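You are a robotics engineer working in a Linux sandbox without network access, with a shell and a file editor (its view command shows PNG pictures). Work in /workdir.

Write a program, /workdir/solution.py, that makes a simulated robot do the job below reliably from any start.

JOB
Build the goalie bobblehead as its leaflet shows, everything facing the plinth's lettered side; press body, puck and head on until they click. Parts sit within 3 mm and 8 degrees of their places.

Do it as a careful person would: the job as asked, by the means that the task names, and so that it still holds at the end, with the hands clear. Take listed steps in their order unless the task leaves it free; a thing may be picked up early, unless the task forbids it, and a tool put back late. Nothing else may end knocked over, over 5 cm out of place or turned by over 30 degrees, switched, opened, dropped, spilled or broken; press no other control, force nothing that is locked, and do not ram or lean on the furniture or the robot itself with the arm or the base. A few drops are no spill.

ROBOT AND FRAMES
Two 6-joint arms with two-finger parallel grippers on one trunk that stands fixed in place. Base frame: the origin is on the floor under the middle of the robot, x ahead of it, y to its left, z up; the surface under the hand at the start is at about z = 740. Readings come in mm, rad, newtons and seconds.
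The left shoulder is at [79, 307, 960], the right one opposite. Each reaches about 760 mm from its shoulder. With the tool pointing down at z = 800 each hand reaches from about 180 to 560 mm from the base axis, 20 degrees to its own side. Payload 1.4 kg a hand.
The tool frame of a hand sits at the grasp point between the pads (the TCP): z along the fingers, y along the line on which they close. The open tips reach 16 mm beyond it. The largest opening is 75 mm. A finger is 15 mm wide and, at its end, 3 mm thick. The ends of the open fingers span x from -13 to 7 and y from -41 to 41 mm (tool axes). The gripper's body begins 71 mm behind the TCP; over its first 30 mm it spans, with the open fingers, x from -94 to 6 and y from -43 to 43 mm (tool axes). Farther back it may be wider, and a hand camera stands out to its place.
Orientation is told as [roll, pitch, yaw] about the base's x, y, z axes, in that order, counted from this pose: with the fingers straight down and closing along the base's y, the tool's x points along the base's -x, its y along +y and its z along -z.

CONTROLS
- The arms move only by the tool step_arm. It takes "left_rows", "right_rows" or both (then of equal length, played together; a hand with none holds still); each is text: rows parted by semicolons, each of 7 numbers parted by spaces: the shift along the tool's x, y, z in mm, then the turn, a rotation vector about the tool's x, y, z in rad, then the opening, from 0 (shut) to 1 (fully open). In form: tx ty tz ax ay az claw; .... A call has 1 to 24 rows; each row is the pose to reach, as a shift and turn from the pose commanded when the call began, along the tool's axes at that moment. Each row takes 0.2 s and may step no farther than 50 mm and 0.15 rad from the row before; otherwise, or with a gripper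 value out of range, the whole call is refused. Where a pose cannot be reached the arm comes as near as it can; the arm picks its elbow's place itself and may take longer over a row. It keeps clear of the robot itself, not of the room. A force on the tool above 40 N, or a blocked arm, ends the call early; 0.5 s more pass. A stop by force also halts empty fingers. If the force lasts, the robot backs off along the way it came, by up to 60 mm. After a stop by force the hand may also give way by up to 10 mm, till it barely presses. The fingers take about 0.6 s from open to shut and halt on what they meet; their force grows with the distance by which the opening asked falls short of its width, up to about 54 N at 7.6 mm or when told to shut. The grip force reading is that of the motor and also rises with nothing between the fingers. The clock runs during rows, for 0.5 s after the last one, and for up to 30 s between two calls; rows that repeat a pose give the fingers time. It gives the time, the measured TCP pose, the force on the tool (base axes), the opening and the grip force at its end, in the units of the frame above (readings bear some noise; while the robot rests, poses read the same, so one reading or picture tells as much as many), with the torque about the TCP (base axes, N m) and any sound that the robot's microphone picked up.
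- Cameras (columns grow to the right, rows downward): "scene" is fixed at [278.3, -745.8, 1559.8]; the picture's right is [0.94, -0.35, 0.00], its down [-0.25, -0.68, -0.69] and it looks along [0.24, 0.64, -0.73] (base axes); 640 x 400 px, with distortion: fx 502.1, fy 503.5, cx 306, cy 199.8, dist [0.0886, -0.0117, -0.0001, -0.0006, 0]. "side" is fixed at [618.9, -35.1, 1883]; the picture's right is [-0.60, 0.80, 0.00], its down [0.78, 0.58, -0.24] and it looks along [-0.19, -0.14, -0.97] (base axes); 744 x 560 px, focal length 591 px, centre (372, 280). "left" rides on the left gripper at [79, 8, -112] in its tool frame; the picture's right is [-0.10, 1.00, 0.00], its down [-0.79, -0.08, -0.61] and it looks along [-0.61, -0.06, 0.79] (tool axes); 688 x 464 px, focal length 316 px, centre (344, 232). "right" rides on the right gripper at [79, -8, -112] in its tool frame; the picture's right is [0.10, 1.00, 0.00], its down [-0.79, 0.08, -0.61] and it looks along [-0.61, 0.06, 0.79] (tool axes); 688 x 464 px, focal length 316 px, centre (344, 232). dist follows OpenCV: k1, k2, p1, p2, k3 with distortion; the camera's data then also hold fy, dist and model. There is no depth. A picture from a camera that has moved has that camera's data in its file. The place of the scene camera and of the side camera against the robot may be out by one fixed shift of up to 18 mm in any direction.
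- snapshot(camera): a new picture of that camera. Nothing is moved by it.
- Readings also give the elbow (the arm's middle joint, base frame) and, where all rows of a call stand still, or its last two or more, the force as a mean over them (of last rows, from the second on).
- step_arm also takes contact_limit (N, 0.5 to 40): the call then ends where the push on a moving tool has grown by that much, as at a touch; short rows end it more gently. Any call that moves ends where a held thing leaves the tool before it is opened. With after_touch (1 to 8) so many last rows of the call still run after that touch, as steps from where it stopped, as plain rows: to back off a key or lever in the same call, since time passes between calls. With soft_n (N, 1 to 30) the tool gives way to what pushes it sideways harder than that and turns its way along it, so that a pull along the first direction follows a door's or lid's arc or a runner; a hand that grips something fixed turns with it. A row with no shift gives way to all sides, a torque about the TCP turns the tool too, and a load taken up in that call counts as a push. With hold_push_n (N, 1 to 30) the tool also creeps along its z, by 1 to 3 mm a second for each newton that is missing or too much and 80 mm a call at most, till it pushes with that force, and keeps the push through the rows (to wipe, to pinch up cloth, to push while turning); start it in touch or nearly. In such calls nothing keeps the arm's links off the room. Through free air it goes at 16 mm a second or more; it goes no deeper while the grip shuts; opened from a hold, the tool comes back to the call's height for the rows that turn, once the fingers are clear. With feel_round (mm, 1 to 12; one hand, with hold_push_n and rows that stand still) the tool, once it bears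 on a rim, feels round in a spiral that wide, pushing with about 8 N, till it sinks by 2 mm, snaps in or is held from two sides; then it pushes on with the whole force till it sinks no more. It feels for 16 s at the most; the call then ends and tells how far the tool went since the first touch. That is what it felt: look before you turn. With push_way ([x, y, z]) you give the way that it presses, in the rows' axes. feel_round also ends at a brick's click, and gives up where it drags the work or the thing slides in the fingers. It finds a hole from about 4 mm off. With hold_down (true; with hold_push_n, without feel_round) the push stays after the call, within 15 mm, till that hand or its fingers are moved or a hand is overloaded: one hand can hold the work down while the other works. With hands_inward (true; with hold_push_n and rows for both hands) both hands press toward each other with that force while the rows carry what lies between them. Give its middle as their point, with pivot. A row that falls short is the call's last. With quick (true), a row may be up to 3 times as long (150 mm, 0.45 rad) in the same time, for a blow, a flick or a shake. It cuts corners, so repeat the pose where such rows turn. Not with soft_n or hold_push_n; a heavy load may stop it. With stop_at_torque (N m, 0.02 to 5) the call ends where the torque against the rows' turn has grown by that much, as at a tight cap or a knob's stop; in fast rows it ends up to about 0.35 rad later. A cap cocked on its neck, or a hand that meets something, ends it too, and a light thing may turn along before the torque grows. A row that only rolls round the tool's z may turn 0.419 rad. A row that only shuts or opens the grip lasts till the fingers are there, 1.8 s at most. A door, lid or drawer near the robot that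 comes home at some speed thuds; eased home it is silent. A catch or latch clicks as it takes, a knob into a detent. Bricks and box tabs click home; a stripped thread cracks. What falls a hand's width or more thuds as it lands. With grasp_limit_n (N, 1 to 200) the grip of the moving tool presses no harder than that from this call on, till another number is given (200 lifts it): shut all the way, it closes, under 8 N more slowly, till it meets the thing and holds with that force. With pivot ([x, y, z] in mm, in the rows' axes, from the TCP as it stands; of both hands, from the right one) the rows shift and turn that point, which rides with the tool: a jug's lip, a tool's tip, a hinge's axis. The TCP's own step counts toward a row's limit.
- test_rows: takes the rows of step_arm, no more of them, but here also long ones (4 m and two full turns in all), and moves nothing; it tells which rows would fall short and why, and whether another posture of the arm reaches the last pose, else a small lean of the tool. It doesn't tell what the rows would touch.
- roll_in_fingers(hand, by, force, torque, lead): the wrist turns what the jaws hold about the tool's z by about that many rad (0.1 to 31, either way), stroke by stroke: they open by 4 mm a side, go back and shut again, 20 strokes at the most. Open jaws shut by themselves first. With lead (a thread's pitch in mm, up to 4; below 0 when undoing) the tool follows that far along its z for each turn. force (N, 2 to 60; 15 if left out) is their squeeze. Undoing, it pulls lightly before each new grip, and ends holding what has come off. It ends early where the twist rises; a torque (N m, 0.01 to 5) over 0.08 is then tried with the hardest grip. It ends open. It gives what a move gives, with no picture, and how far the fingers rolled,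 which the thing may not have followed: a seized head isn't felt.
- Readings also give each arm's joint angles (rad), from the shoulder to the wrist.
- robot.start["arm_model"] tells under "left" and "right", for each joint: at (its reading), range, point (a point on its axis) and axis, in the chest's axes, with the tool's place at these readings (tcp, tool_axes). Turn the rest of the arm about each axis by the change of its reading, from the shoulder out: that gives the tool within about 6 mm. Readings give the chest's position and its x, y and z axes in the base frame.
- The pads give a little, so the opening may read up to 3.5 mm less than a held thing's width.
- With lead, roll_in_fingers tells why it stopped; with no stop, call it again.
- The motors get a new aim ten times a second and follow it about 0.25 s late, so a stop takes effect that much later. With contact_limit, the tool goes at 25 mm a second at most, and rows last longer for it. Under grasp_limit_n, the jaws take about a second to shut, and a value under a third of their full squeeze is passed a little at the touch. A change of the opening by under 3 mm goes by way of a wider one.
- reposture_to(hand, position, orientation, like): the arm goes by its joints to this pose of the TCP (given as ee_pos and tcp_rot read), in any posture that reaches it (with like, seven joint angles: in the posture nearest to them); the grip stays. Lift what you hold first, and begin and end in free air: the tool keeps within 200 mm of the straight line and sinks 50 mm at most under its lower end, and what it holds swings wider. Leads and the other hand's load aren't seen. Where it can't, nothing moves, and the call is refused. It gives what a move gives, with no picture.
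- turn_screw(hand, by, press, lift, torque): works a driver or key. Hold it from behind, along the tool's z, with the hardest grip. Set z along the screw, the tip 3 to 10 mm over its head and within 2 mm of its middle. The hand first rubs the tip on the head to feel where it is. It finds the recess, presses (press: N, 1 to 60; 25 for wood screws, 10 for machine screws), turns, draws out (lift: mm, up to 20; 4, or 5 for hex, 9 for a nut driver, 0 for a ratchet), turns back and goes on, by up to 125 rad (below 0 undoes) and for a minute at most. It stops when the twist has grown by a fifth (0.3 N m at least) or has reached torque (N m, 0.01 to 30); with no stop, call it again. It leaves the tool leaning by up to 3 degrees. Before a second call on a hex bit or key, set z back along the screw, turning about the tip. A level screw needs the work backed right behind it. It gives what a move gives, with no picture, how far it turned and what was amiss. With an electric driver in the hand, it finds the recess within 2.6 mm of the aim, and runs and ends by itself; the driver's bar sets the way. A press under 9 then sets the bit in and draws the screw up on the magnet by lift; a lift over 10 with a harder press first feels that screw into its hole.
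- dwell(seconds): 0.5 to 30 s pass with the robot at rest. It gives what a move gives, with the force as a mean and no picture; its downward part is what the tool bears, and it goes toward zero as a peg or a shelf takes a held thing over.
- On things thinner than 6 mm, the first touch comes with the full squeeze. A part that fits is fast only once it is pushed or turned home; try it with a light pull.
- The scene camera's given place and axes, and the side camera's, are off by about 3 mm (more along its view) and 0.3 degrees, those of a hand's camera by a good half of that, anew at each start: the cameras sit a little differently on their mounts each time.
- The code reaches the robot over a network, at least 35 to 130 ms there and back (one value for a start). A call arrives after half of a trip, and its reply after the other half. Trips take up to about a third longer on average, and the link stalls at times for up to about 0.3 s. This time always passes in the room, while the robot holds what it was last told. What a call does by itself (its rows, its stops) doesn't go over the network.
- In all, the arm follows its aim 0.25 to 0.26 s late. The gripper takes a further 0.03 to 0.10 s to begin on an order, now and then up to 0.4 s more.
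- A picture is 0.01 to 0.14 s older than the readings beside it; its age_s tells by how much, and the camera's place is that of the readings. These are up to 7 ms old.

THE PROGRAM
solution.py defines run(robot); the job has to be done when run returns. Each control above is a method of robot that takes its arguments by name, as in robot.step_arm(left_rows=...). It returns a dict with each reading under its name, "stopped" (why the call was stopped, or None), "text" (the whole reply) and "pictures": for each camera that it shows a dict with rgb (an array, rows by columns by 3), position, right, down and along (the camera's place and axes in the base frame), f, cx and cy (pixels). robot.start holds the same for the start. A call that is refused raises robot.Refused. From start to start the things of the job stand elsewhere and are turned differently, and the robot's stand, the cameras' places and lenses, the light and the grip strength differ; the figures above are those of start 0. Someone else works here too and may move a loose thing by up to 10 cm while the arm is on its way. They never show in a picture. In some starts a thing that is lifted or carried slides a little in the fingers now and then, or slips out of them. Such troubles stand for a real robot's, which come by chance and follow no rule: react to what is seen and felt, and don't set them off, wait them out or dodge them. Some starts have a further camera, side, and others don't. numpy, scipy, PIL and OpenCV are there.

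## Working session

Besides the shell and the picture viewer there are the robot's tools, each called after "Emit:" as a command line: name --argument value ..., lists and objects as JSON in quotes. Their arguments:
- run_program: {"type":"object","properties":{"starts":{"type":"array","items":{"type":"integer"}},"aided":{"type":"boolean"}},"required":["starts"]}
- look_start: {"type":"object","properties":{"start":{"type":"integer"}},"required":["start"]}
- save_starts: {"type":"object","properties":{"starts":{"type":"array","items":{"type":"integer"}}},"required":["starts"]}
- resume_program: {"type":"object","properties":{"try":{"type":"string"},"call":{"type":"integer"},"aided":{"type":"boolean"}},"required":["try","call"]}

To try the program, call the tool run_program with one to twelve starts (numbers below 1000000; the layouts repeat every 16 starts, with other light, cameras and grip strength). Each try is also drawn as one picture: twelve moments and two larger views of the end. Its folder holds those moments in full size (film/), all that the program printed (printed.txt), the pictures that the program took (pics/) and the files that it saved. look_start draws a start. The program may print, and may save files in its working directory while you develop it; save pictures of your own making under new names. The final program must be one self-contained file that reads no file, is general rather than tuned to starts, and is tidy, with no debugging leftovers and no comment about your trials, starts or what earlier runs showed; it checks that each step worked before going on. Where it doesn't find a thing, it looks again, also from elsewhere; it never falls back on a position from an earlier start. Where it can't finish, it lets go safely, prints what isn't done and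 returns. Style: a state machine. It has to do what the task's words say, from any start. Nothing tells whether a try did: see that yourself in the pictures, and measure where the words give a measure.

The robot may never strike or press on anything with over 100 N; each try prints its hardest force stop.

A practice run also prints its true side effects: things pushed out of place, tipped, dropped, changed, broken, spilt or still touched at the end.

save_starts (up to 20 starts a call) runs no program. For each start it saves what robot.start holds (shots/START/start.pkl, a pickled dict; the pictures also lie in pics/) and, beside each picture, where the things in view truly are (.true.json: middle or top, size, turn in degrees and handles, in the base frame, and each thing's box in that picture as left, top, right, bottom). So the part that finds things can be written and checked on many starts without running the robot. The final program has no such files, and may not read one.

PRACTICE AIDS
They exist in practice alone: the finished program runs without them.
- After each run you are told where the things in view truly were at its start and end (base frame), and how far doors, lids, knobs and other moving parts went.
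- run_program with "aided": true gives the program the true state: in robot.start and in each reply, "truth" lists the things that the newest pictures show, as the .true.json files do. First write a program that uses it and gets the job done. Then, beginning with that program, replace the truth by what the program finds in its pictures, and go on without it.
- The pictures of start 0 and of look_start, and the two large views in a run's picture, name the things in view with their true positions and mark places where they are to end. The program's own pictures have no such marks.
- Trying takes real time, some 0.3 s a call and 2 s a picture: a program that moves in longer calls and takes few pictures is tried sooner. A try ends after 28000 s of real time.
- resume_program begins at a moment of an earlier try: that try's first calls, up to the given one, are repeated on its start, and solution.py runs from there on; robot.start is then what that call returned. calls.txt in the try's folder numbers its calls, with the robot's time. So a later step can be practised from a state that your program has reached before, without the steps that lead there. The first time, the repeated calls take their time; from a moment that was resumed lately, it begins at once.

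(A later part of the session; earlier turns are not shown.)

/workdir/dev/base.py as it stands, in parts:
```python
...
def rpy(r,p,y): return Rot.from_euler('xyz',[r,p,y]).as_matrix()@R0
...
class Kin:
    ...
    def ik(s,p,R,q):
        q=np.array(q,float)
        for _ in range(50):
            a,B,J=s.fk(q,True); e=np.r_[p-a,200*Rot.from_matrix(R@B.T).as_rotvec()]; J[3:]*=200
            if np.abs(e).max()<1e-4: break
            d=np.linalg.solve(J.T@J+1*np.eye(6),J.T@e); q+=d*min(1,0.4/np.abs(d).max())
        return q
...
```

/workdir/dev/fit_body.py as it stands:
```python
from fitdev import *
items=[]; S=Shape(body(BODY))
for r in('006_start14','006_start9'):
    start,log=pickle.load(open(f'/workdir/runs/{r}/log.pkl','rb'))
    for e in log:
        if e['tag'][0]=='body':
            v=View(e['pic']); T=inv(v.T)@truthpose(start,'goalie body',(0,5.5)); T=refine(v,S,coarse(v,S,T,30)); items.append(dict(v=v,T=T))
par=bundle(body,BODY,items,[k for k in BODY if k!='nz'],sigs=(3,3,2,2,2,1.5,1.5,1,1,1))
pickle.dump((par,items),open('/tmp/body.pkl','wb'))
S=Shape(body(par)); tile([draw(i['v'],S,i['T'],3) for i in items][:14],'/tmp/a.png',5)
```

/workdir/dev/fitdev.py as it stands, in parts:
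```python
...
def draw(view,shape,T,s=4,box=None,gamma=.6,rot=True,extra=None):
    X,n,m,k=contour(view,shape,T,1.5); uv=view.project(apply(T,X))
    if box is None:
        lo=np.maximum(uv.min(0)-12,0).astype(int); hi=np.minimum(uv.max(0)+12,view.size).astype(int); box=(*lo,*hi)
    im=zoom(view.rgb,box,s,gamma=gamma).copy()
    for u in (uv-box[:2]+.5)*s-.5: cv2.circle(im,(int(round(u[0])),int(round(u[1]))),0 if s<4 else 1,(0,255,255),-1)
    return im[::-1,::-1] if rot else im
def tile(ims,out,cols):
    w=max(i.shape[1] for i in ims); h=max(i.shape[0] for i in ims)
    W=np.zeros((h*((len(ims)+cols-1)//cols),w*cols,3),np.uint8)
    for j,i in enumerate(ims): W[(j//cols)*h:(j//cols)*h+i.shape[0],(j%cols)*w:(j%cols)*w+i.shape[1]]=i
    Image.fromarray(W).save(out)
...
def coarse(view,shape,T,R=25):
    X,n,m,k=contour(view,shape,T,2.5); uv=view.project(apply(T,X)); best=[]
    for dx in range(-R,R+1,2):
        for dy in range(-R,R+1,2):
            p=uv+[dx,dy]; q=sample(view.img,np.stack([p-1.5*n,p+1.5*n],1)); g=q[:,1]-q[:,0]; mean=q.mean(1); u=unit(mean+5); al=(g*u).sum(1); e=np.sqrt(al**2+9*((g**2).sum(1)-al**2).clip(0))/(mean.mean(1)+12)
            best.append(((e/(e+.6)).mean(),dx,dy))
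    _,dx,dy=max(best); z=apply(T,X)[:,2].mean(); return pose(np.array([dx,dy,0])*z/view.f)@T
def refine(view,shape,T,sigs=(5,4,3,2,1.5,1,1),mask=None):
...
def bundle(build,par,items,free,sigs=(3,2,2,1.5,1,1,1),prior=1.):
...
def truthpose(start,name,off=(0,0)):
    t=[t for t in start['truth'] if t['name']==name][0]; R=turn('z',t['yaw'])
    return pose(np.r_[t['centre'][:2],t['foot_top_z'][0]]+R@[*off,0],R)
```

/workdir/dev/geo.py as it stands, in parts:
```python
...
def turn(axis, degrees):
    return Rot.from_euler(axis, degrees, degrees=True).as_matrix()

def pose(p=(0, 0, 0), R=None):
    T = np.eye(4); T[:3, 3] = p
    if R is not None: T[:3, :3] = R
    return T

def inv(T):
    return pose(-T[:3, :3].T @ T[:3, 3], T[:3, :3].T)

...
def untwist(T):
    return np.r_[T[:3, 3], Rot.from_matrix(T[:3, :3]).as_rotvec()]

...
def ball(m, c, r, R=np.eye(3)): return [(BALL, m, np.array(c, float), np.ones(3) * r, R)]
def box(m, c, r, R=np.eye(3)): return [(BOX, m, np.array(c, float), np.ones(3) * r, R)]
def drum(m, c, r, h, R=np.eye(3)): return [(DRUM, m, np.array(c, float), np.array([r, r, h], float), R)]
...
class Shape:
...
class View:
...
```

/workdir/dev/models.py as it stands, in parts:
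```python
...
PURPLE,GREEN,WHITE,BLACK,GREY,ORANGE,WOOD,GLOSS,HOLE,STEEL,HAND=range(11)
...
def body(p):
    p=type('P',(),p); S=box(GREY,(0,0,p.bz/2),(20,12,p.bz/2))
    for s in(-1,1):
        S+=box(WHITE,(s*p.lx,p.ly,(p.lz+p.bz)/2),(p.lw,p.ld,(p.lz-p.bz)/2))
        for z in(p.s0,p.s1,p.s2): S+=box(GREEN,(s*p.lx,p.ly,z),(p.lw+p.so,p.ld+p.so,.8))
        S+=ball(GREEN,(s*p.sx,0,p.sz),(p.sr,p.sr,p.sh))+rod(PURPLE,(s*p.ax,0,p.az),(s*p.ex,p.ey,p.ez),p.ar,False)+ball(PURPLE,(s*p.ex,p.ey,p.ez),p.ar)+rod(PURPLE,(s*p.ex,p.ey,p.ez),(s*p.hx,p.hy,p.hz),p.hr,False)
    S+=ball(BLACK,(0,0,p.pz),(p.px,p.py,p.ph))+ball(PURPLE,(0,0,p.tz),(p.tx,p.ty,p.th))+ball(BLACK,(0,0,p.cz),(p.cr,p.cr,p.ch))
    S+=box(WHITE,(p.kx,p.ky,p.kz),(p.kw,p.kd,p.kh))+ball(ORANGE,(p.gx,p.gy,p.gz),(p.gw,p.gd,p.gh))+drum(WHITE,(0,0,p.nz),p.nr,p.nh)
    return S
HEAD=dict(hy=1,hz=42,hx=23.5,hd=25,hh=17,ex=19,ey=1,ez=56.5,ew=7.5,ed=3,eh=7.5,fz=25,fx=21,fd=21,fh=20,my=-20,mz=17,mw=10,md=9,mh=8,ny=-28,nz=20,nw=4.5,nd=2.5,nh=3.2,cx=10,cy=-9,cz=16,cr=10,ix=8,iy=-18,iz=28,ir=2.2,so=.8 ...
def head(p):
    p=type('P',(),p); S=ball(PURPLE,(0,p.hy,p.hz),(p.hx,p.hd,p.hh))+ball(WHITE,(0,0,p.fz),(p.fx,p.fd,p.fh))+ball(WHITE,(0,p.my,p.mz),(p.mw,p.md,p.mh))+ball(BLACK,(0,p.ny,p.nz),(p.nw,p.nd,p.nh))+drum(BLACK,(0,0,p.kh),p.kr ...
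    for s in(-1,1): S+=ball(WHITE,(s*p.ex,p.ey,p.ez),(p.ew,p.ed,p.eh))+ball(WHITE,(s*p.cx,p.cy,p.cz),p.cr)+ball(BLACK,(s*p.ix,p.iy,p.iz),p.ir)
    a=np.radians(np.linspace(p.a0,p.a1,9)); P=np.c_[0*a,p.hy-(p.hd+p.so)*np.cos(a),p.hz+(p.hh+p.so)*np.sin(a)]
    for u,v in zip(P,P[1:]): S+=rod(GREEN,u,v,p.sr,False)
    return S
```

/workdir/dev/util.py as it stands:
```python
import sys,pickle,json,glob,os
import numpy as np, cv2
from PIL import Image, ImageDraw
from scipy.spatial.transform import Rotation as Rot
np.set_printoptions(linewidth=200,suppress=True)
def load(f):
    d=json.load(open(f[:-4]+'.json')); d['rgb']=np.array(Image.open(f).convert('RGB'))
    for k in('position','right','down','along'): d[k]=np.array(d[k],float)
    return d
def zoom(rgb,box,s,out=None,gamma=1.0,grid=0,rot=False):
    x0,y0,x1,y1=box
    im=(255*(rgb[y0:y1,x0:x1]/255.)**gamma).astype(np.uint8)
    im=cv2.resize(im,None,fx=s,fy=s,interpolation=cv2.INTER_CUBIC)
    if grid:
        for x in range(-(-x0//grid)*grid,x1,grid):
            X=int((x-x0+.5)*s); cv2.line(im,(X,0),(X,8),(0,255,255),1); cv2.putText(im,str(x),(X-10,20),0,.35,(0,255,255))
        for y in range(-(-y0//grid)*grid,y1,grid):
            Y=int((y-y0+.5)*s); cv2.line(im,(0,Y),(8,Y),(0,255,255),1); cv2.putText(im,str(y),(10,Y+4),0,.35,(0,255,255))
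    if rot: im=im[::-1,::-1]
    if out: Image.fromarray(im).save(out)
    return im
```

View /tmp/a.png

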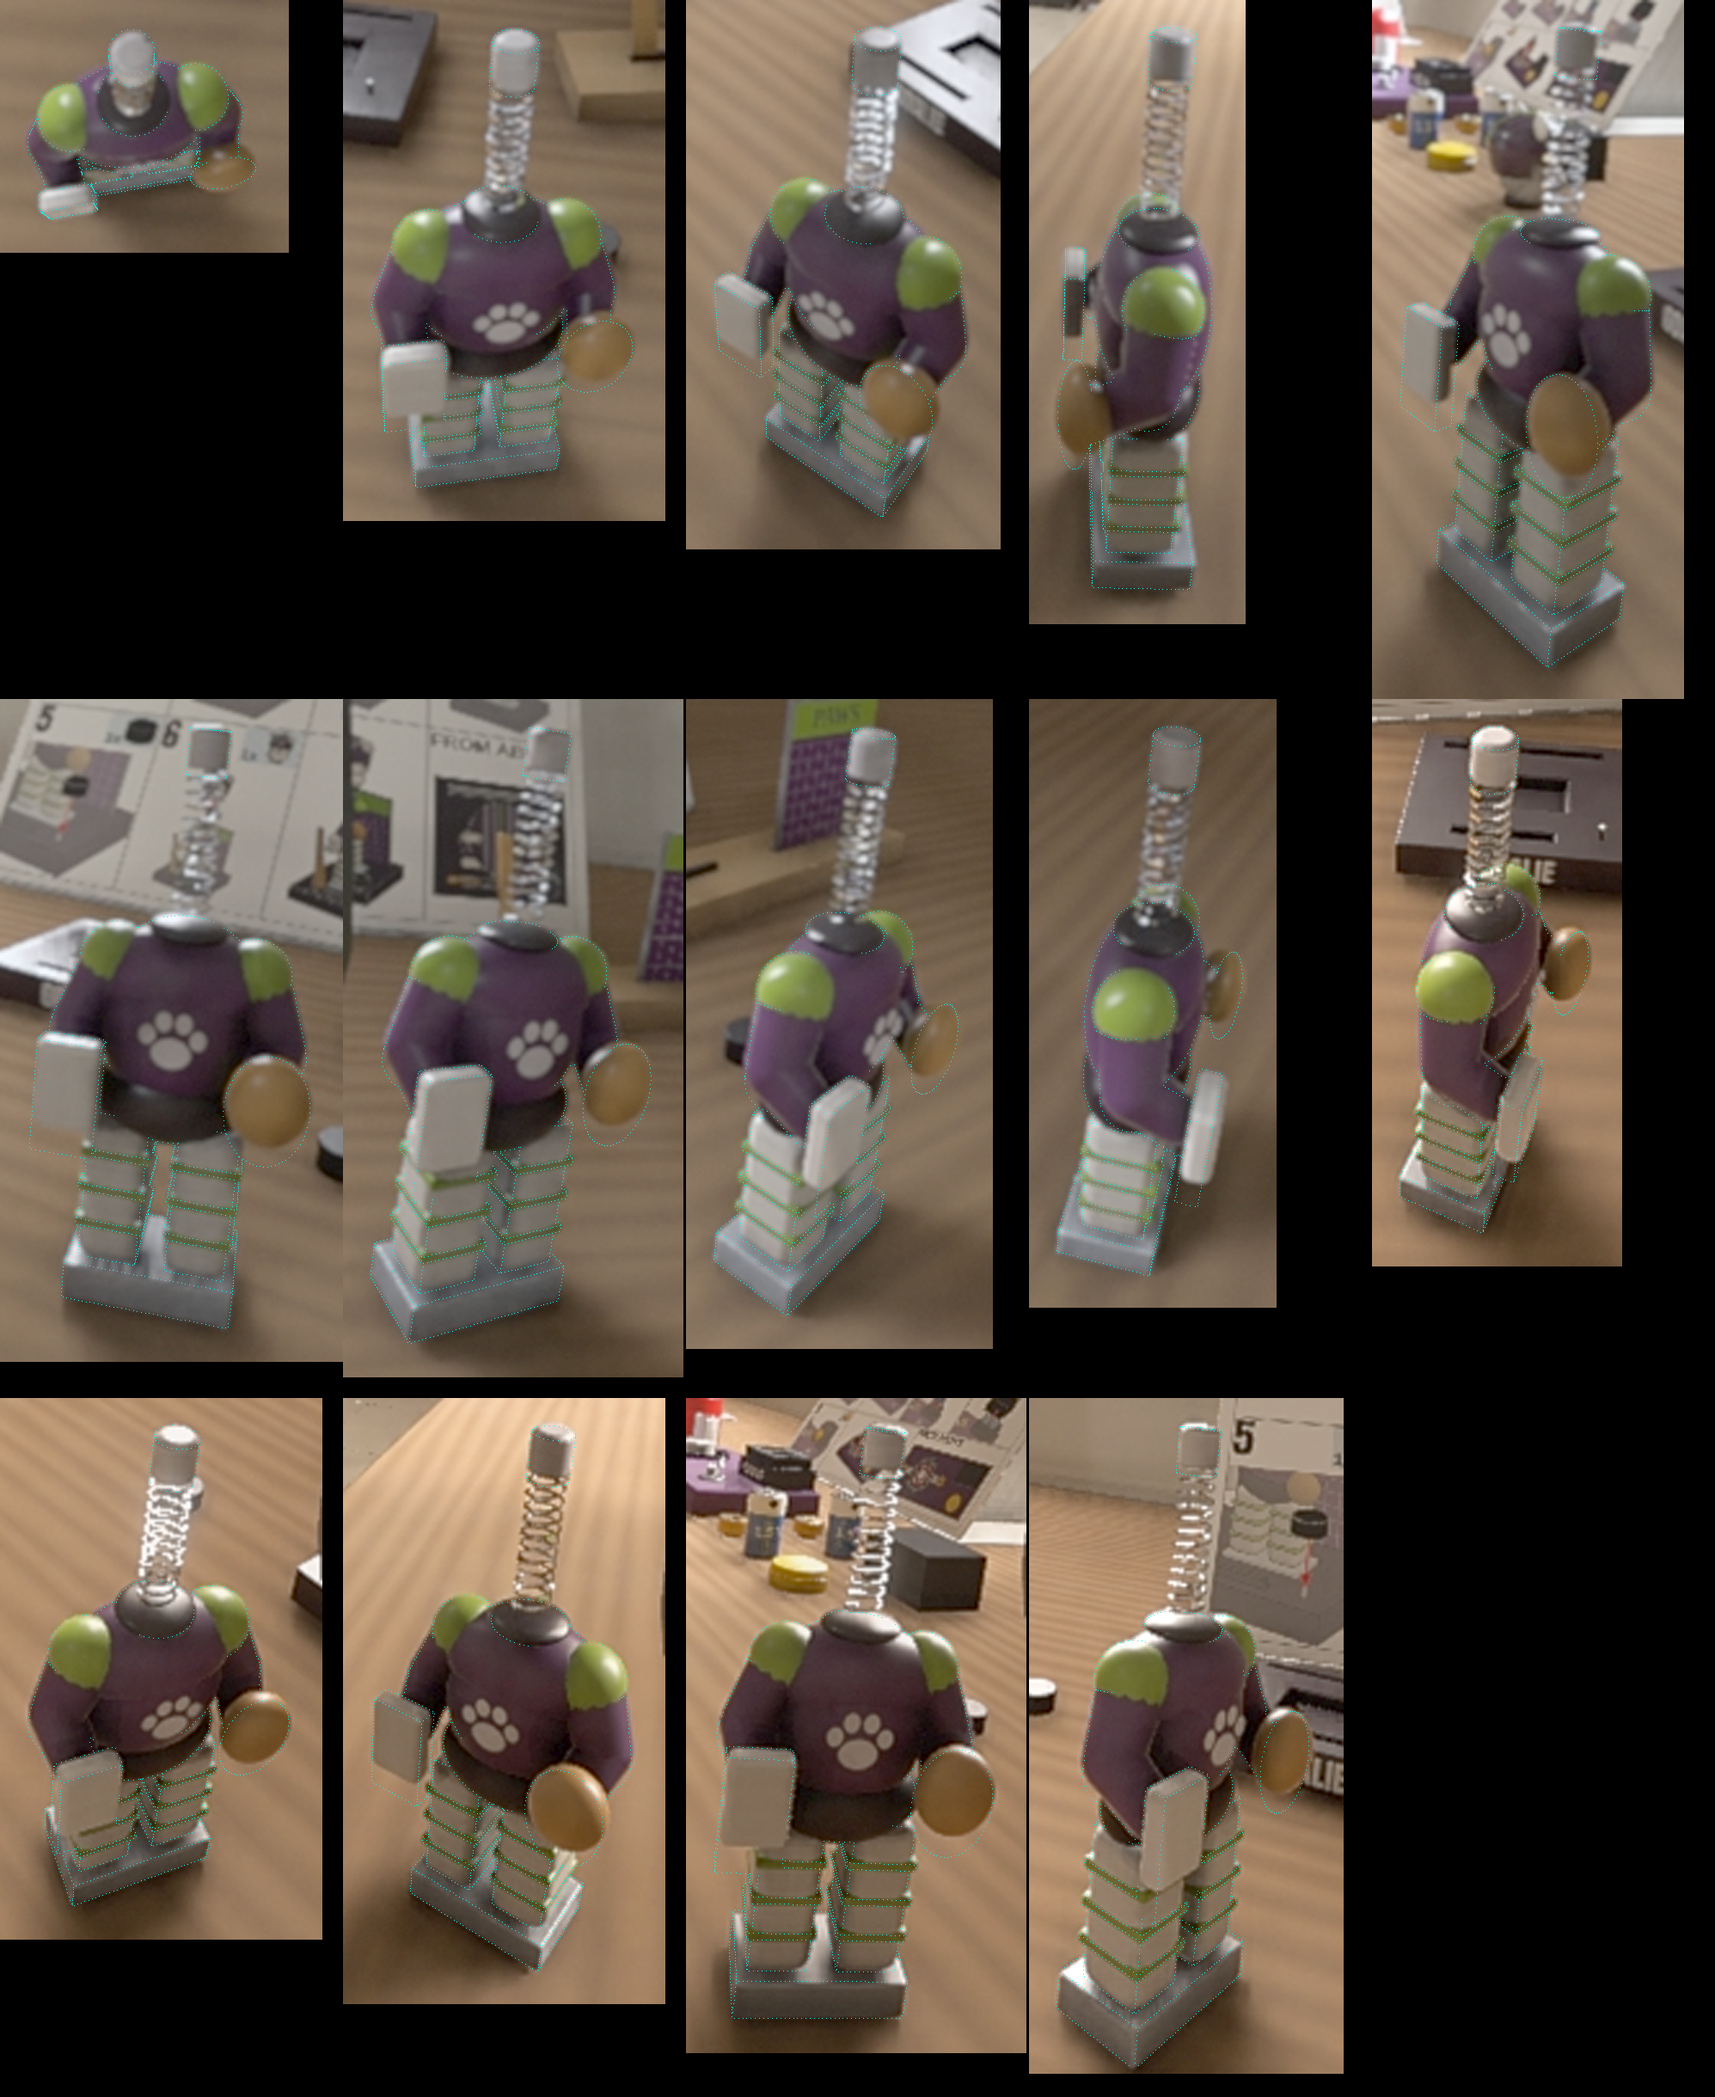

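```bash
cd /workdir/dev; python3 - <<'EOF'
import re
s=open('models.py').read()
s=re.sub(r"BODY=dict\(.*?nz=131\)","BODY=dict(bz=10,lx=10,ly=-1.0,lw=7.5,ld=8,lz=46,s0=19.1,s1=28.1,s2=37.1,so=.6,pz=50,px=19.0,py=12.5,ph=10,tz=70.6,tx=20.7,ty=13.3,th=22.5,cz=90.4,cr=8.8,ch=2.8,sx=17.5,sz=82,sr=7.5,sh=7.5,ax=18.4,az=79.1,ar=6.7,ex=23.4,ey=-2.9,ez=64.2,hx=21.3,hy=-16.1,hz=58,hr=5.3,kx=-22,ky=-20,kz=58,kw=7.0,kd=2.5,kh=10,gx=22.5,gy=-18,gz=60,gw=9.1,gd=5,gh=10,nr=4.5,nh=5.1,nz=131.0,wy=-13.4,wz=64.5,ww=4,wh=3.3,ux=5.7,uz=69,vx=2.2,vz=72,ur=1.6,uh=2)",s,flags=re.S)
s=s.replace("+drum(WHITE,(0,0,p.nz),p.nr,p.nh)\n","+drum(WHITE,(0,0,p.nz),p.nr,p.nh)\n    S+=ball(WHITE,(0,p.wy,p.wz),(p.ww,.3,p.wh))\n    for s in(-1,1): S+=ball(WHITE,(s*p.ux,p.wy,p.uz),(p.ur,.3,p.uh))+ball(WHITE,(s*p.vx,p.wy,p.vz),(p.ur,.3,p.uh))\n")
open('models.py','w').write(s)
EOF
python3 fit_body.py
cat > fit_head.py <<'EOF'
from fitdev import *
items=[]; S=Shape(head(HEAD))
start,log=pickle.load(open(f'/workdir/runs/005_start4/log.pkl','rb'))
for e in log:
    if e['tag'][0]=='head':
        v=View(e['pic']); T=inv(v.T)@truthpose(start,'polar bear head',(0,2.5)); T=refine(v,S,coarse(v,S,T,30)); items.append(dict(v=v,T=T))
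par=bundle(head,HEAD,items,[k for k in HEAD if k not in('hz','hy')],sigs=(4,4,3,3,2,2,2,1.5,1.5,1,1,1))
pickle.dump((par,items),open('/tmp/head.pkl','wb'))
S=Shape(head(par)); ims=[draw(i['v'],S,i['T'],3) for i in items]
par,items=pickle.load(open('/tmp/body.pkl','rb')); S=Shape(body(par))
tile(ims+[draw(items[i]['v'],S,items[i]['T'],3)[130:] for i in(1,6,8)],'/tmp/a.png',4)
EOF
python3 fit_head.py
```

```text
[0.54 0.44 0.47 0.45 0.34 0.36 0.37 0.44 0.83 0.47 0.38 0.37 0.37 0.36 0.4  0.45 0.44]
bz=9.2,lx=10.5,ly=-1.0,lw=6.9,ld=7.8,lz=47.0,s0=19.0,s1=28.0,s2=37.0,so=1.2,pz=49.8,px=19.0,py=12.5,ph=10.6,tz=69.1,tx=19.5,ty=13.5,th=24.7,cz=90.1,cr=8.8,ch=3.1,sx=16.1,sz=80.9,sr=8.3,sh=9.0,ax=18.6,az=78.8,ar=6.4,ex=22.9,ey=-2.2,ez=65.9,hx=21.3,hy=-14.1,hz=58.4,hr=5.5,kx=-21.2,ky=-17.9,kz=57.6,kw=6.9,kd=2.4,kh=9.7,gx=22.0,gy=-16.0,gz=59.8,gw=9.0,gd=6.3,gh=10.1,nr=4.4,nh=4.6,nz=131.0,wy=-14.0,wz=65.8,ww=4.4,wh=3.6,ux=5.8,uz=69.8,vx=2.2,vz=73.2,ur=1.8,uh=2.3
[0.75 0.73 0.7  0.62 0.64 0.81 0.83]
hy=1.0,hz=42.0,hx=24.4,hd=25.4,hh=17.7,ex=19.3,ey=1.1,ez=56.4,ew=7.7,ed=3.0,eh=7.0,fz=21.9,fx=19.3,fd=23.6,fh=21.5,my=-20.3,mz=17.0,mw=10.1,md=9.6,mh=7.7,ny=-28.2,nz=20.0,nw=3.7,nd=2.7,nh=2.9,cx=9.5,cy=-9.8,cz=17.4,cr=11.0,ix=8.1,iy=-18.2,iz=29.0,ir=3.2,so=1.7,sr=0.6,a0=20.8,a1=159.2,kr=11.7,kh=0.6
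```

View /tmp/a.png

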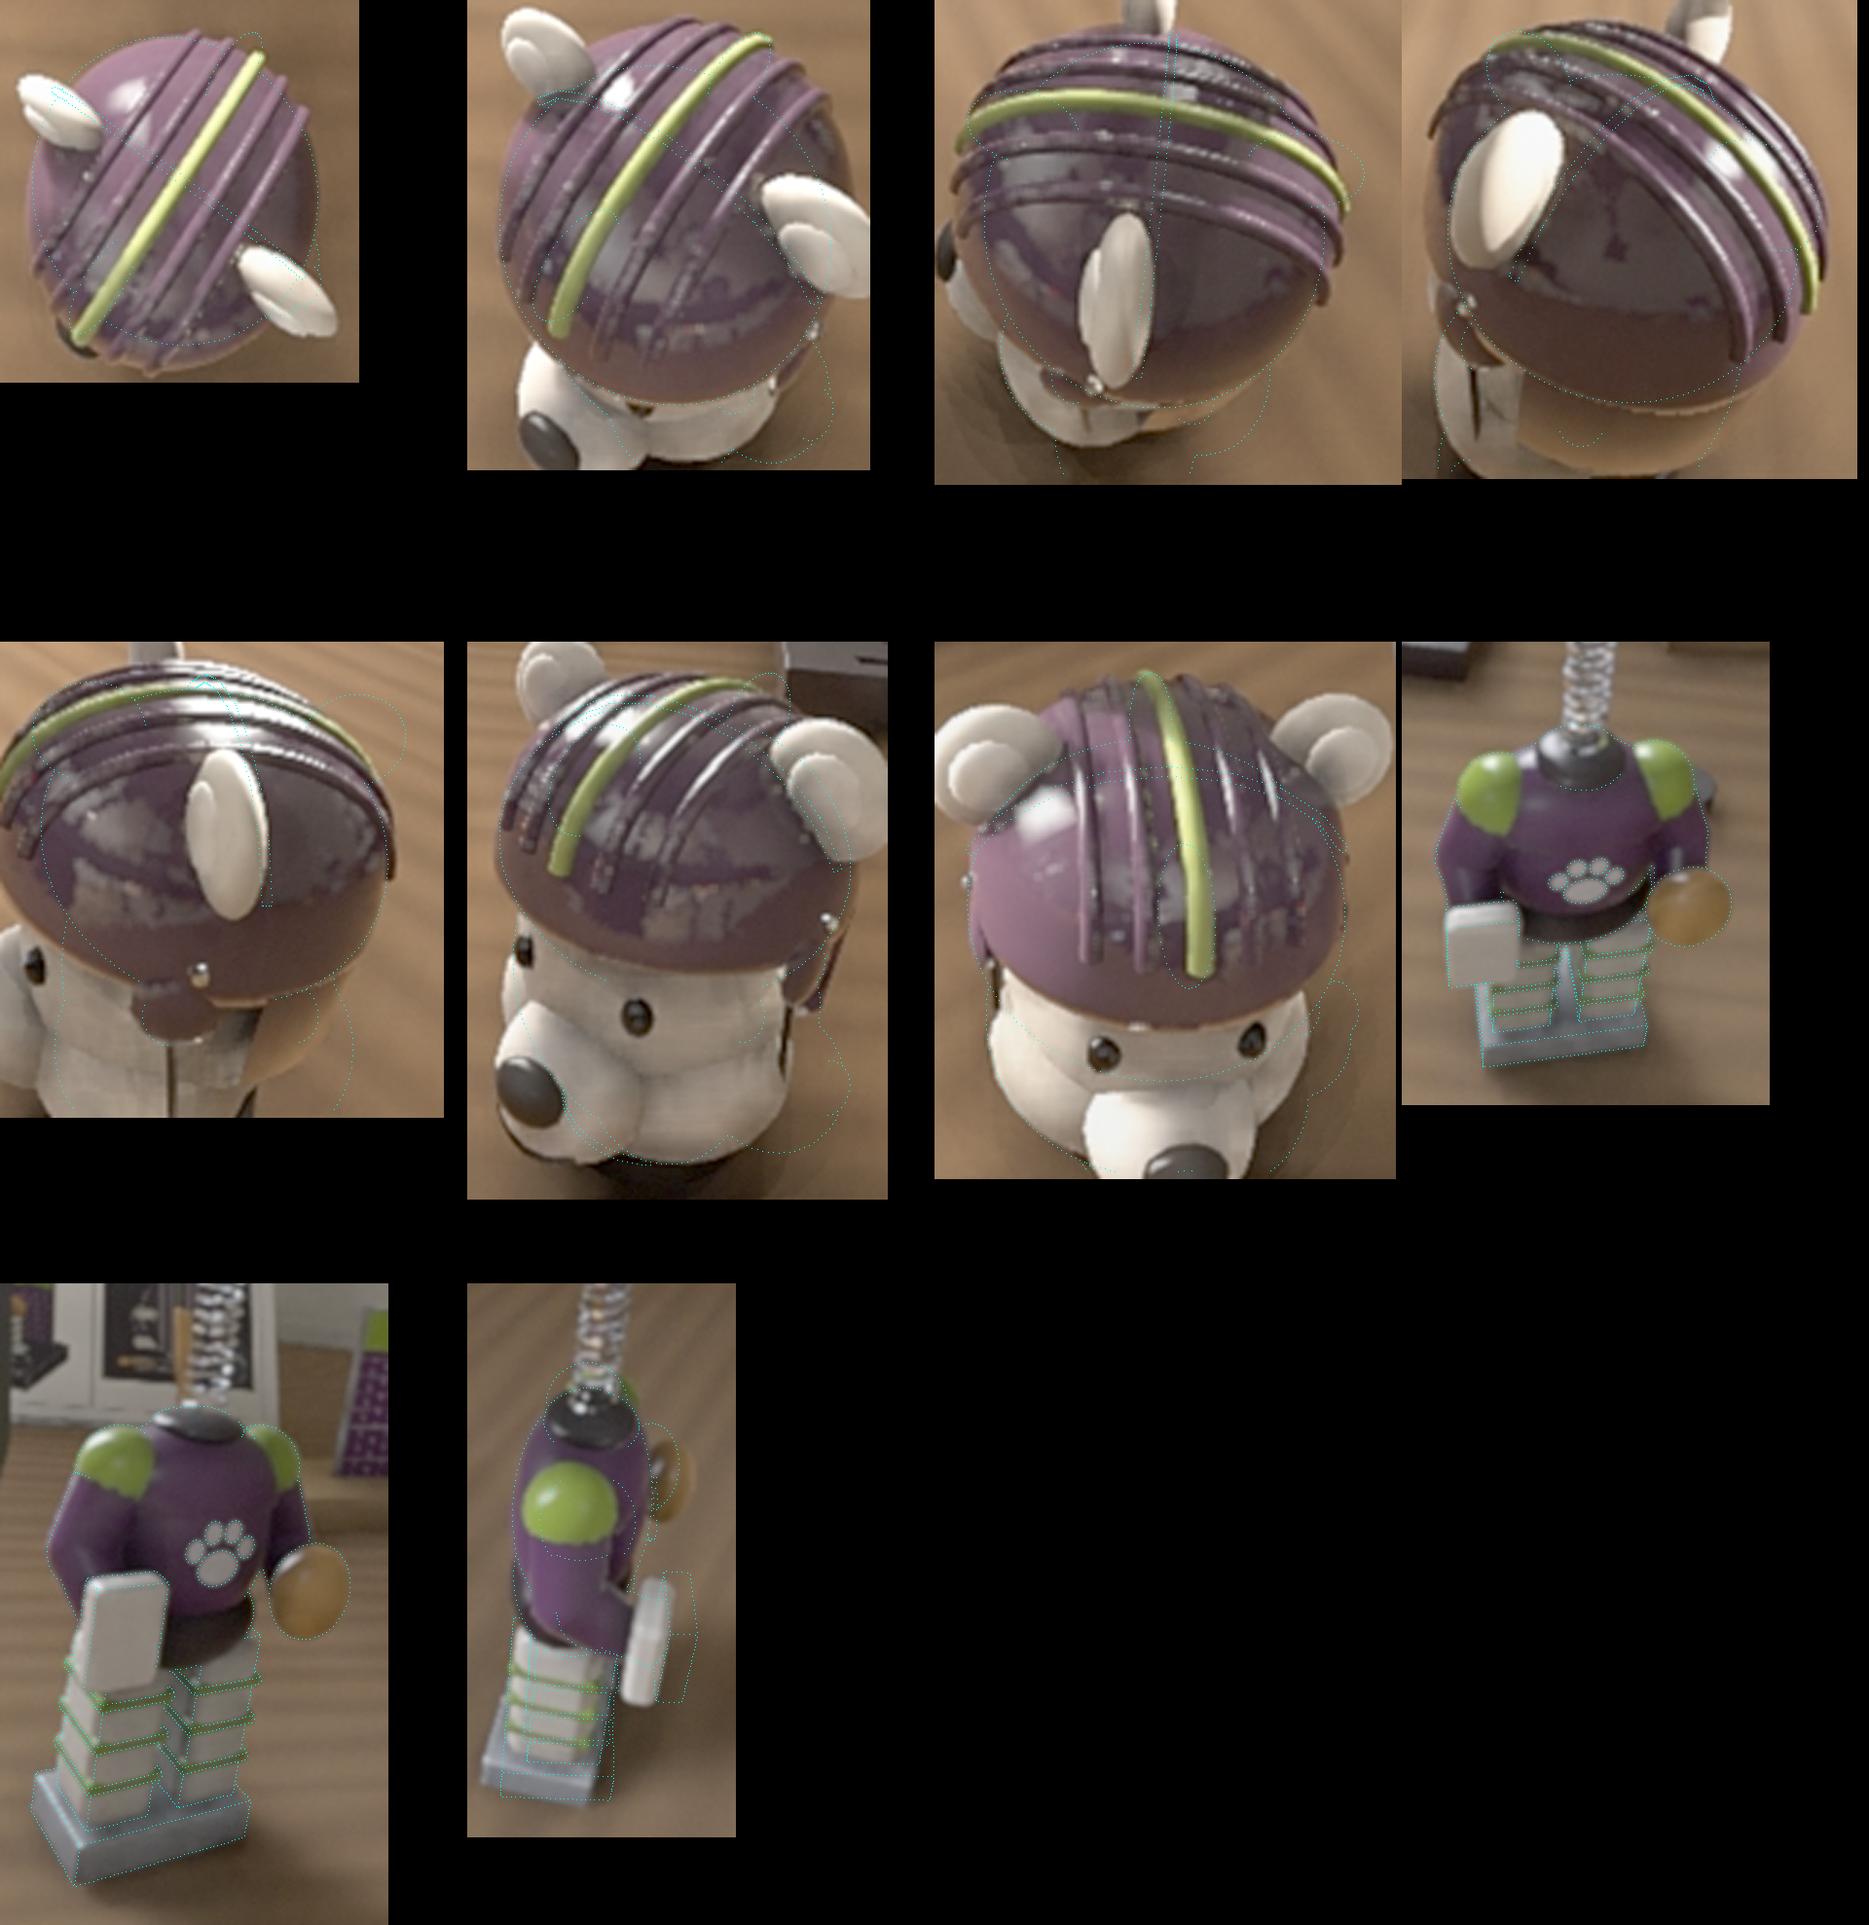

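```bash
cd /workdir/dev; sed -i "s/truthpose(start,'polar bear head',(0,2.5))/truthpose(start,'polar bear head',(2,0))@pose(R=turn('z',-90))/" fit_head.py
python3 - <<'EOF'
s=open('models.py').read()
s=s.replace("hx=23.5,hd=25,hh=17,ex=19,ey=1,ez=56.5","hx=24,hd=25,hh=17,ex=20.5,ey=1,ez=56.5")
open('models.py','w').write(s)
s=open('fit_head.py').read()
s=s[:s.index("par,items=pickle.load")]+"tile(ims,'/tmp/a.png',4)\n"
s=s.replace("i['T'],3)","i['T'],2)")
open('fit_head.py','w').write(s)
EOF
python3 fit_head.py
```

```text
[0.36 0.33 0.56 0.54 0.46 0.39 0.39]
hy=1.0,hz=42.0,hx=24.2,hd=25.8,hh=17.7,ex=21.1,ey=-0.1,ez=55.7,ew=8.5,ed=4.0,eh=8.7,fz=23.9,fx=20.1,fd=21.9,fh=21.4,my=-19.2,mz=17.2,mw=10.4,md=9.6,mh=8.9,ny=-27.5,nz=20.7,nw=4.8,nd=2.6,nh=3.6,cx=8.0,cy=-5.2,cz=16.6,cr=13.4,ix=8.6,iy=-18.7,iz=29.6,ir=1.9,so=0.8,sr=1.2,a0=18.0,a1=159.0,kr=11.8,kh=3.0
```

View /tmp/a.png

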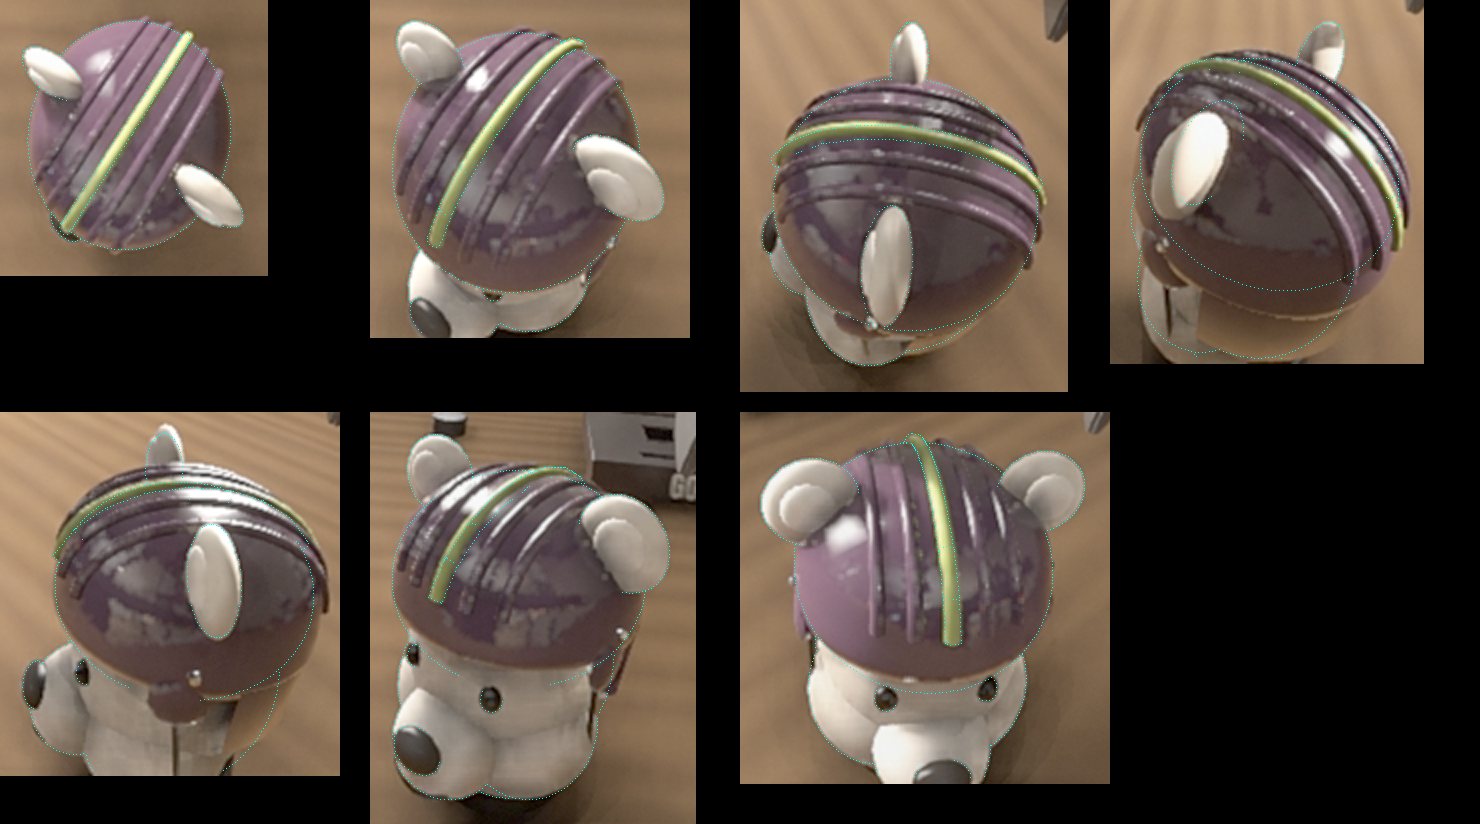

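```bash
cd /workdir/dev; cat >> models.py <<'EOF'
PLINTH=dict(px=48,py=43,h=18,ry=34,rw=36.6,rd=2.5,rz=0,sx=-6,sy=-31,sw=20.6,sd=2.5,kw=20.6,kd=12.6,nx=33,ny=-29,nr=1.5)
def plinth(p):
    p=type('P',(),p)
    return box(GLOSS,(0,0,18-p.h/2),(p.px,p.py,p.h/2))+box(HOLE,(0,p.ry,18),(p.rw,p.rd,.02))+box(HOLE,(p.sx,p.sy,18),(p.sw,p.sd,.02))+box(HOLE,(0,0,18),(p.kw,p.kd,.02))+drum(STEEL,(p.nx,p.ny,21),p.nr,3)
EOF
cat > an3.py <<'EOF'
from fitdev import *; import base
start,log=pickle.load(open('/workdir/runs/004_start7/log.pkl','rb')); K=base.Kin(start,'right')
S=Shape(plinth(PLINTH)); W=pose((405,-100,740),turn('z',-90)); items=[]; C=None
for e in log:
    if e['pic'] is None: continue
    v=View(e['pic']); T=inv(v.T)@W
    T=refine(v,S,coarse(v,S,T,30) if C is None else C@T); C=T@inv(inv(v.T)@W); items.append(dict(v=v,T=T,e=e))
par=bundle(plinth,PLINTH,items[::3],[k for k in PLINTH if k not in('px','py','rz')],sigs=(1.5,1,1,1))
S=Shape(plinth(par))
for it in items:
    e=it['e']; T=refine(it['v'],S,it['T'],(1.5,1,1)); r=e['r']; Tt=pose(r['right_ee_pos'],base.rpy(*r['right_tcp_rot'])); Tc=inv(Tt)@it['v'].T
    true=W@inv(T)@inv(Tc); q=K.ik(Tt[:3,3],Tt[:3,:3],e['qc']); qt=K.ik(true[:3,3],true[:3,:3],q)
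    print(e['tag'],((q-log[0]['qc'])*1000).round(0),'dq',((qt-q)*1000).round(0),(true[:3,3]-Tt[:3,3]).round(1),np.degrees(untwist(true@inv(Tt))[3:]).round(2),Tc[:3,3].round(1))
tile([draw(items[0]['v'],S,items[0]['T'],6)],'/tmp/a.png',1)
EOF
python3 an3.py
```

```text
[0.21 0.2  0.26 0.21 0.23 0.2  0.25 0.23 0.21 0.23 0.25 0.22 0.23 0.22]
px=48.0,py=43.0,h=18.2,ry=34.2,rw=37.3,rd=2.1,rz=0.0,sx=-6.5,sy=-30.9,sw=20.8,sd=2.4,kw=21.2,kd=12.4,nx=32.8,ny=-29.2,nr=1.5
j0 [ 25. -14. -12.  10.   6.  -6.] dq [-17.  13. -30.  45. -15. -22.] [-0.9 -6.5  3.2] [-0.01  1.86  0.27] [  80.3   -7.4 -112.2]
j0 [ 19. -17.  -6.   6.   6.  -7.] dq [-11.  11. -26.  42. -14. -21.] [-2.3 -4.3  3.1] [0.   1.77 0.61] [  79.8   -7.3 -112.6]
j0 [  9. -15.  -4.   4.   5.  -7.] dq [-11.  10. -24.  40. -15. -22.] [-2.4 -4.2  3. ] [0.08 1.75 0.68] [  79.8   -7.3 -112.5]
j0 [ -7. -15.  -2.   3.   4.  -9.] dq [ -8.  13. -30.  45. -13. -19.] [-2.7 -3.4  3.3] [-0.08  1.79  0.61] [  80.1   -7.2 -112.2]
j0 [-20. -14.  -2.   4.   6.  -8.] dq [-13.   5. -16.  35. -19. -25.] [-2.9 -4.6  3.3] [0.39 1.68 0.69] [  80.2   -7.1 -112.2]
j0 [-16. -14.  -2.   5.   5.  -7.] dq [-17.   5. -16.  35. -17. -24.] [-1.9 -6.3  3.1] [0.28 1.63 0.4 ] [  80.1   -7.2 -112.2]
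j0 [ -5. -14.  -2.   5.   5.  -7.] dq [-16.  11. -25.  41. -14. -21.] [-1.3 -6.1  3. ] [0.04 1.72 0.29] [  80.3   -7.4 -112.3]
j1 [-4.  8.  1.  3.  4. -8.] dq [-15.   8. -24.  41. -11. -19.] [-1.1 -6.2  4.1] [-0.04  1.53  0.23] [  79.8   -7.1 -112.1]
j1 [-5. 10.  1.  3.  5. -9.] dq [-17.  12. -28.  43. -14. -21.] [-1.  -6.3  3.2] [0.06 1.8  0.22] [  80.1   -7.  -112.4]
j1 [-4.  9. -1.  4.  5. -8.] dq [-19.  13. -28.  44. -16. -22.] [-1.1 -6.8  2.9] [0.12 1.96 0.18] [  80.2   -6.8 -112.2]
j1 [-4.  6.  2.  1.  6. -8.] dq [-20.  13. -22.  39. -21. -25.] [-1.3 -7.   1.9] [0.35 2.03 0.26] [  79.9   -7.1 -112.5]
j1 [-4. -9.  2.  1.  4. -8.] dq [-18.  12. -19.  37. -17. -22.] [-1.7 -6.5  1.3] [0.16 1.94 0.26] [  79.8   -7.  -112.8]
j1 [ -3. -10.   3.  -1.   4.  -8.] dq [-18.  13. -24.  41. -17. -23.] [-1.4 -6.7  2.3] [0.13 1.94 0.26] [  80.1   -6.9 -112.3]
j1 [ -3. -10.   4.  -2.   4.  -8.] dq [-16.  11. -24.  39. -15. -21.] [-1.2 -6.   2.9] [0.13 1.72 0.28] [  80.2   -7.2 -112.1]
j2 [-2. -9. 48. -1.  4. -7.] dq [-16.  15. -32.  45. -14. -20.] [-0.4 -5.6  3.3] [0.05 1.8  0.18] [  80.3   -7.  -112.5]
j2 [-3. -8. 47. -0.  4. -7.] dq [-18.  14. -29.  42. -17. -22.] [-0.6 -5.8  3.1] [0.22 1.86 0.22] [  80.3   -7.1 -112.5]
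j2 [-3. -9. 17. -0.  4. -7.] dq [-13.  11. -25.  40. -12. -17.] [-1.2 -5.1  3. ] [-0.03  1.61  0.22] [  80.    -7.1 -112.4]
j2 [-1. -9. -8. -2.  6. -7.] dq [-17.  10. -23.  39. -16. -22.] [-1.5 -6.2  2.9] [0.15 1.77 0.29] [  80.1   -7.3 -112.2]
j2 [ -2.  -8. -41.  -1.   5.  -8.] dq [-17.   2.  -9.  29. -18. -23.] [-2.  -6.7  2.5] [0.33 1.53 0.38] [  80.1   -7.1 -112.3]
j2 [ -0.  -9. -26.  -5.   7.  -6.] dq [-16.   4. -14.  33. -15. -22.] [-2.  -6.4  2.6] [0.15 1.58 0.38] [  79.8   -7.3 -112.7]
j2 [ -0.  -8. -10.  -3.   5.  -6.] dq [-21.  10. -24.  41. -23. -28.] [-0.9 -7.1  3.2] [0.5  1.93 0.4 ] [  80.    -7.3 -112.2]
j3 [-1. -8. -3. 47.  3. -6.] dq [-17.  10. -24.  35. -16. -23.] [-0.3 -5.5  3.3] [0.34 1.52 0.28] [  80.1   -7.1 -112.2]
j3 [-1. -9. -2. 40.  4. -6.] dq [-16.  13. -28.  43. -16. -21.] [-1.3 -5.7  3.2] [0.13 1.87 0.24] [  79.9   -7.2 -112.3]
j3 [-0. -7. -2. 20.  5. -6.] dq [-15.  14. -30.  45. -15. -21.] [-1.3 -5.7  3.3] [0.04 1.88 0.3 ] [  79.9   -7.1 -112.5]
j3 [  0.  -8.  -2. -13.   6.  -5.] dq [-17.  10. -24.  42. -17. -23.] [-1.7 -6.4  3.1] [0.16 1.88 0.35] [  79.8   -7.3 -112.4]
j3 [  0.  -6.  -6. -42.   5.  -5.] dq [-18.   7. -17.  38. -18. -26.] [-2.2 -7.   2.5] [0.17 1.84 0.5 ] [  79.8   -7.1 -112.3]
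j3 [  0.  -7.  -3. -46.   5.  -5.] dq [-19.   4. -11.  29. -20. -27.] [-1.5 -6.9  2.2] [0.43 1.58 0.49] [  79.9   -7.2 -112.5]
j3 [ -2.  -7.  -2. -16.   4.  -6.] dq [-18.   7. -18.  33. -20. -27.] [-0.9 -6.1  2.7] [0.44 1.6  0.51] [  80.2   -7.1 -112.4]
j4 [-0. -6. -2. -6. 46. -5.] dq [-17.  10. -24.  38. -21. -23.] [-1.4 -5.3  2.8] [0.45 1.83 0.38] [  79.8   -7.4 -112.5]
j4 [-0. -5. -4. -4. 43. -5.] dq [-17.   6. -17.  35. -16. -23.] [-1.7 -6.2  2.8] [0.22 1.69 0.35] [  80.    -7.4 -112.2]
j4 [-1. -6. -2. -3. 16. -6.] dq [-18.   8. -20.  34. -18. -26.] [-1.  -6.3  2.6] [0.35 1.67 0.44] [  80.1   -7.  -112.3]
j4 [  0.  -6.  -1.  -4. -13.  -5.] dq [-17.   8. -19.  35. -15. -23.] [-1.1 -6.3  2.8] [0.17 1.57 0.35] [  80.1   -7.1 -112.2]
j4 [  1.  -7.  -1.  -4. -39.  -4.] dq [-17.   7. -18.  33. -15. -24.] [-0.7 -6.5  2.7] [0.23 1.47 0.36] [  80.1   -7.2 -112.2]
j4 [ -0.  -7.  -1.  -3. -37.  -5.] dq [-15.  10. -23.  37. -17. -22.] [-1.2 -5.4  2.7] [0.24 1.65 0.38] [  79.8   -6.8 -112.4]
j4 [  1.  -6.  -1.  -4. -13.  -4.] dq [-16.  13. -27.  41. -20. -23.] [-1.1 -5.1  2.8] [0.34 1.83 0.38] [  80.    -7.5 -112.5]
j5 [  1.  -5.  -3.  -4. -10.  45.] dq [-16.  12. -25.  40. -19. -24.] [-1.5 -5.5  2.6] [0.3  1.88 0.43] [  80.1   -7.4 -112.2]
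j5 [ 1. -6. -0. -4. -7. 43.] dq [-17.  15. -30.  41. -19. -23.] [-0.5 -5.2  2.5] [0.33 1.81 0.34] [  80.3   -7.3 -112.5]
j5 [ 0. -7.  1. -5. -6. 18.] dq [-19.   7. -16.  33. -22. -25.] [-1.4 -6.2  2.4] [0.53 1.75 0.38] [  80.    -7.  -112.5]
j5 [  2.  -6.   1.  -5.  -5. -14.] dq [-17.  11. -23.  38. -20. -20.] [-1.3 -5.7  2.7] [0.34 1.82 0.13] [  80.    -7.3 -112.5]
j5 [  1.  -6.   1.  -5.  -6. -42.] dq [-15.   8. -19.  36. -17. -21.] [-1.8 -5.3  2.8] [0.26 1.69 0.34] [  79.9   -7.4 -112.3]
j5 [  1.  -5.  -1.  -2.  -6. -41.] dq [-14.   9. -20.  36. -16. -21.] [-1.6 -5.   2.7] [0.21 1.62 0.42] [  80.1   -7.6 -112.3]
j5 [  2.  -5.   0.  -4.  -6. -12.] dq [-18.   9. -19.  36. -20. -23.] [-1.4 -6.   2.6] [0.38 1.76 0.27] [  80.    -7.3 -112.5]
```

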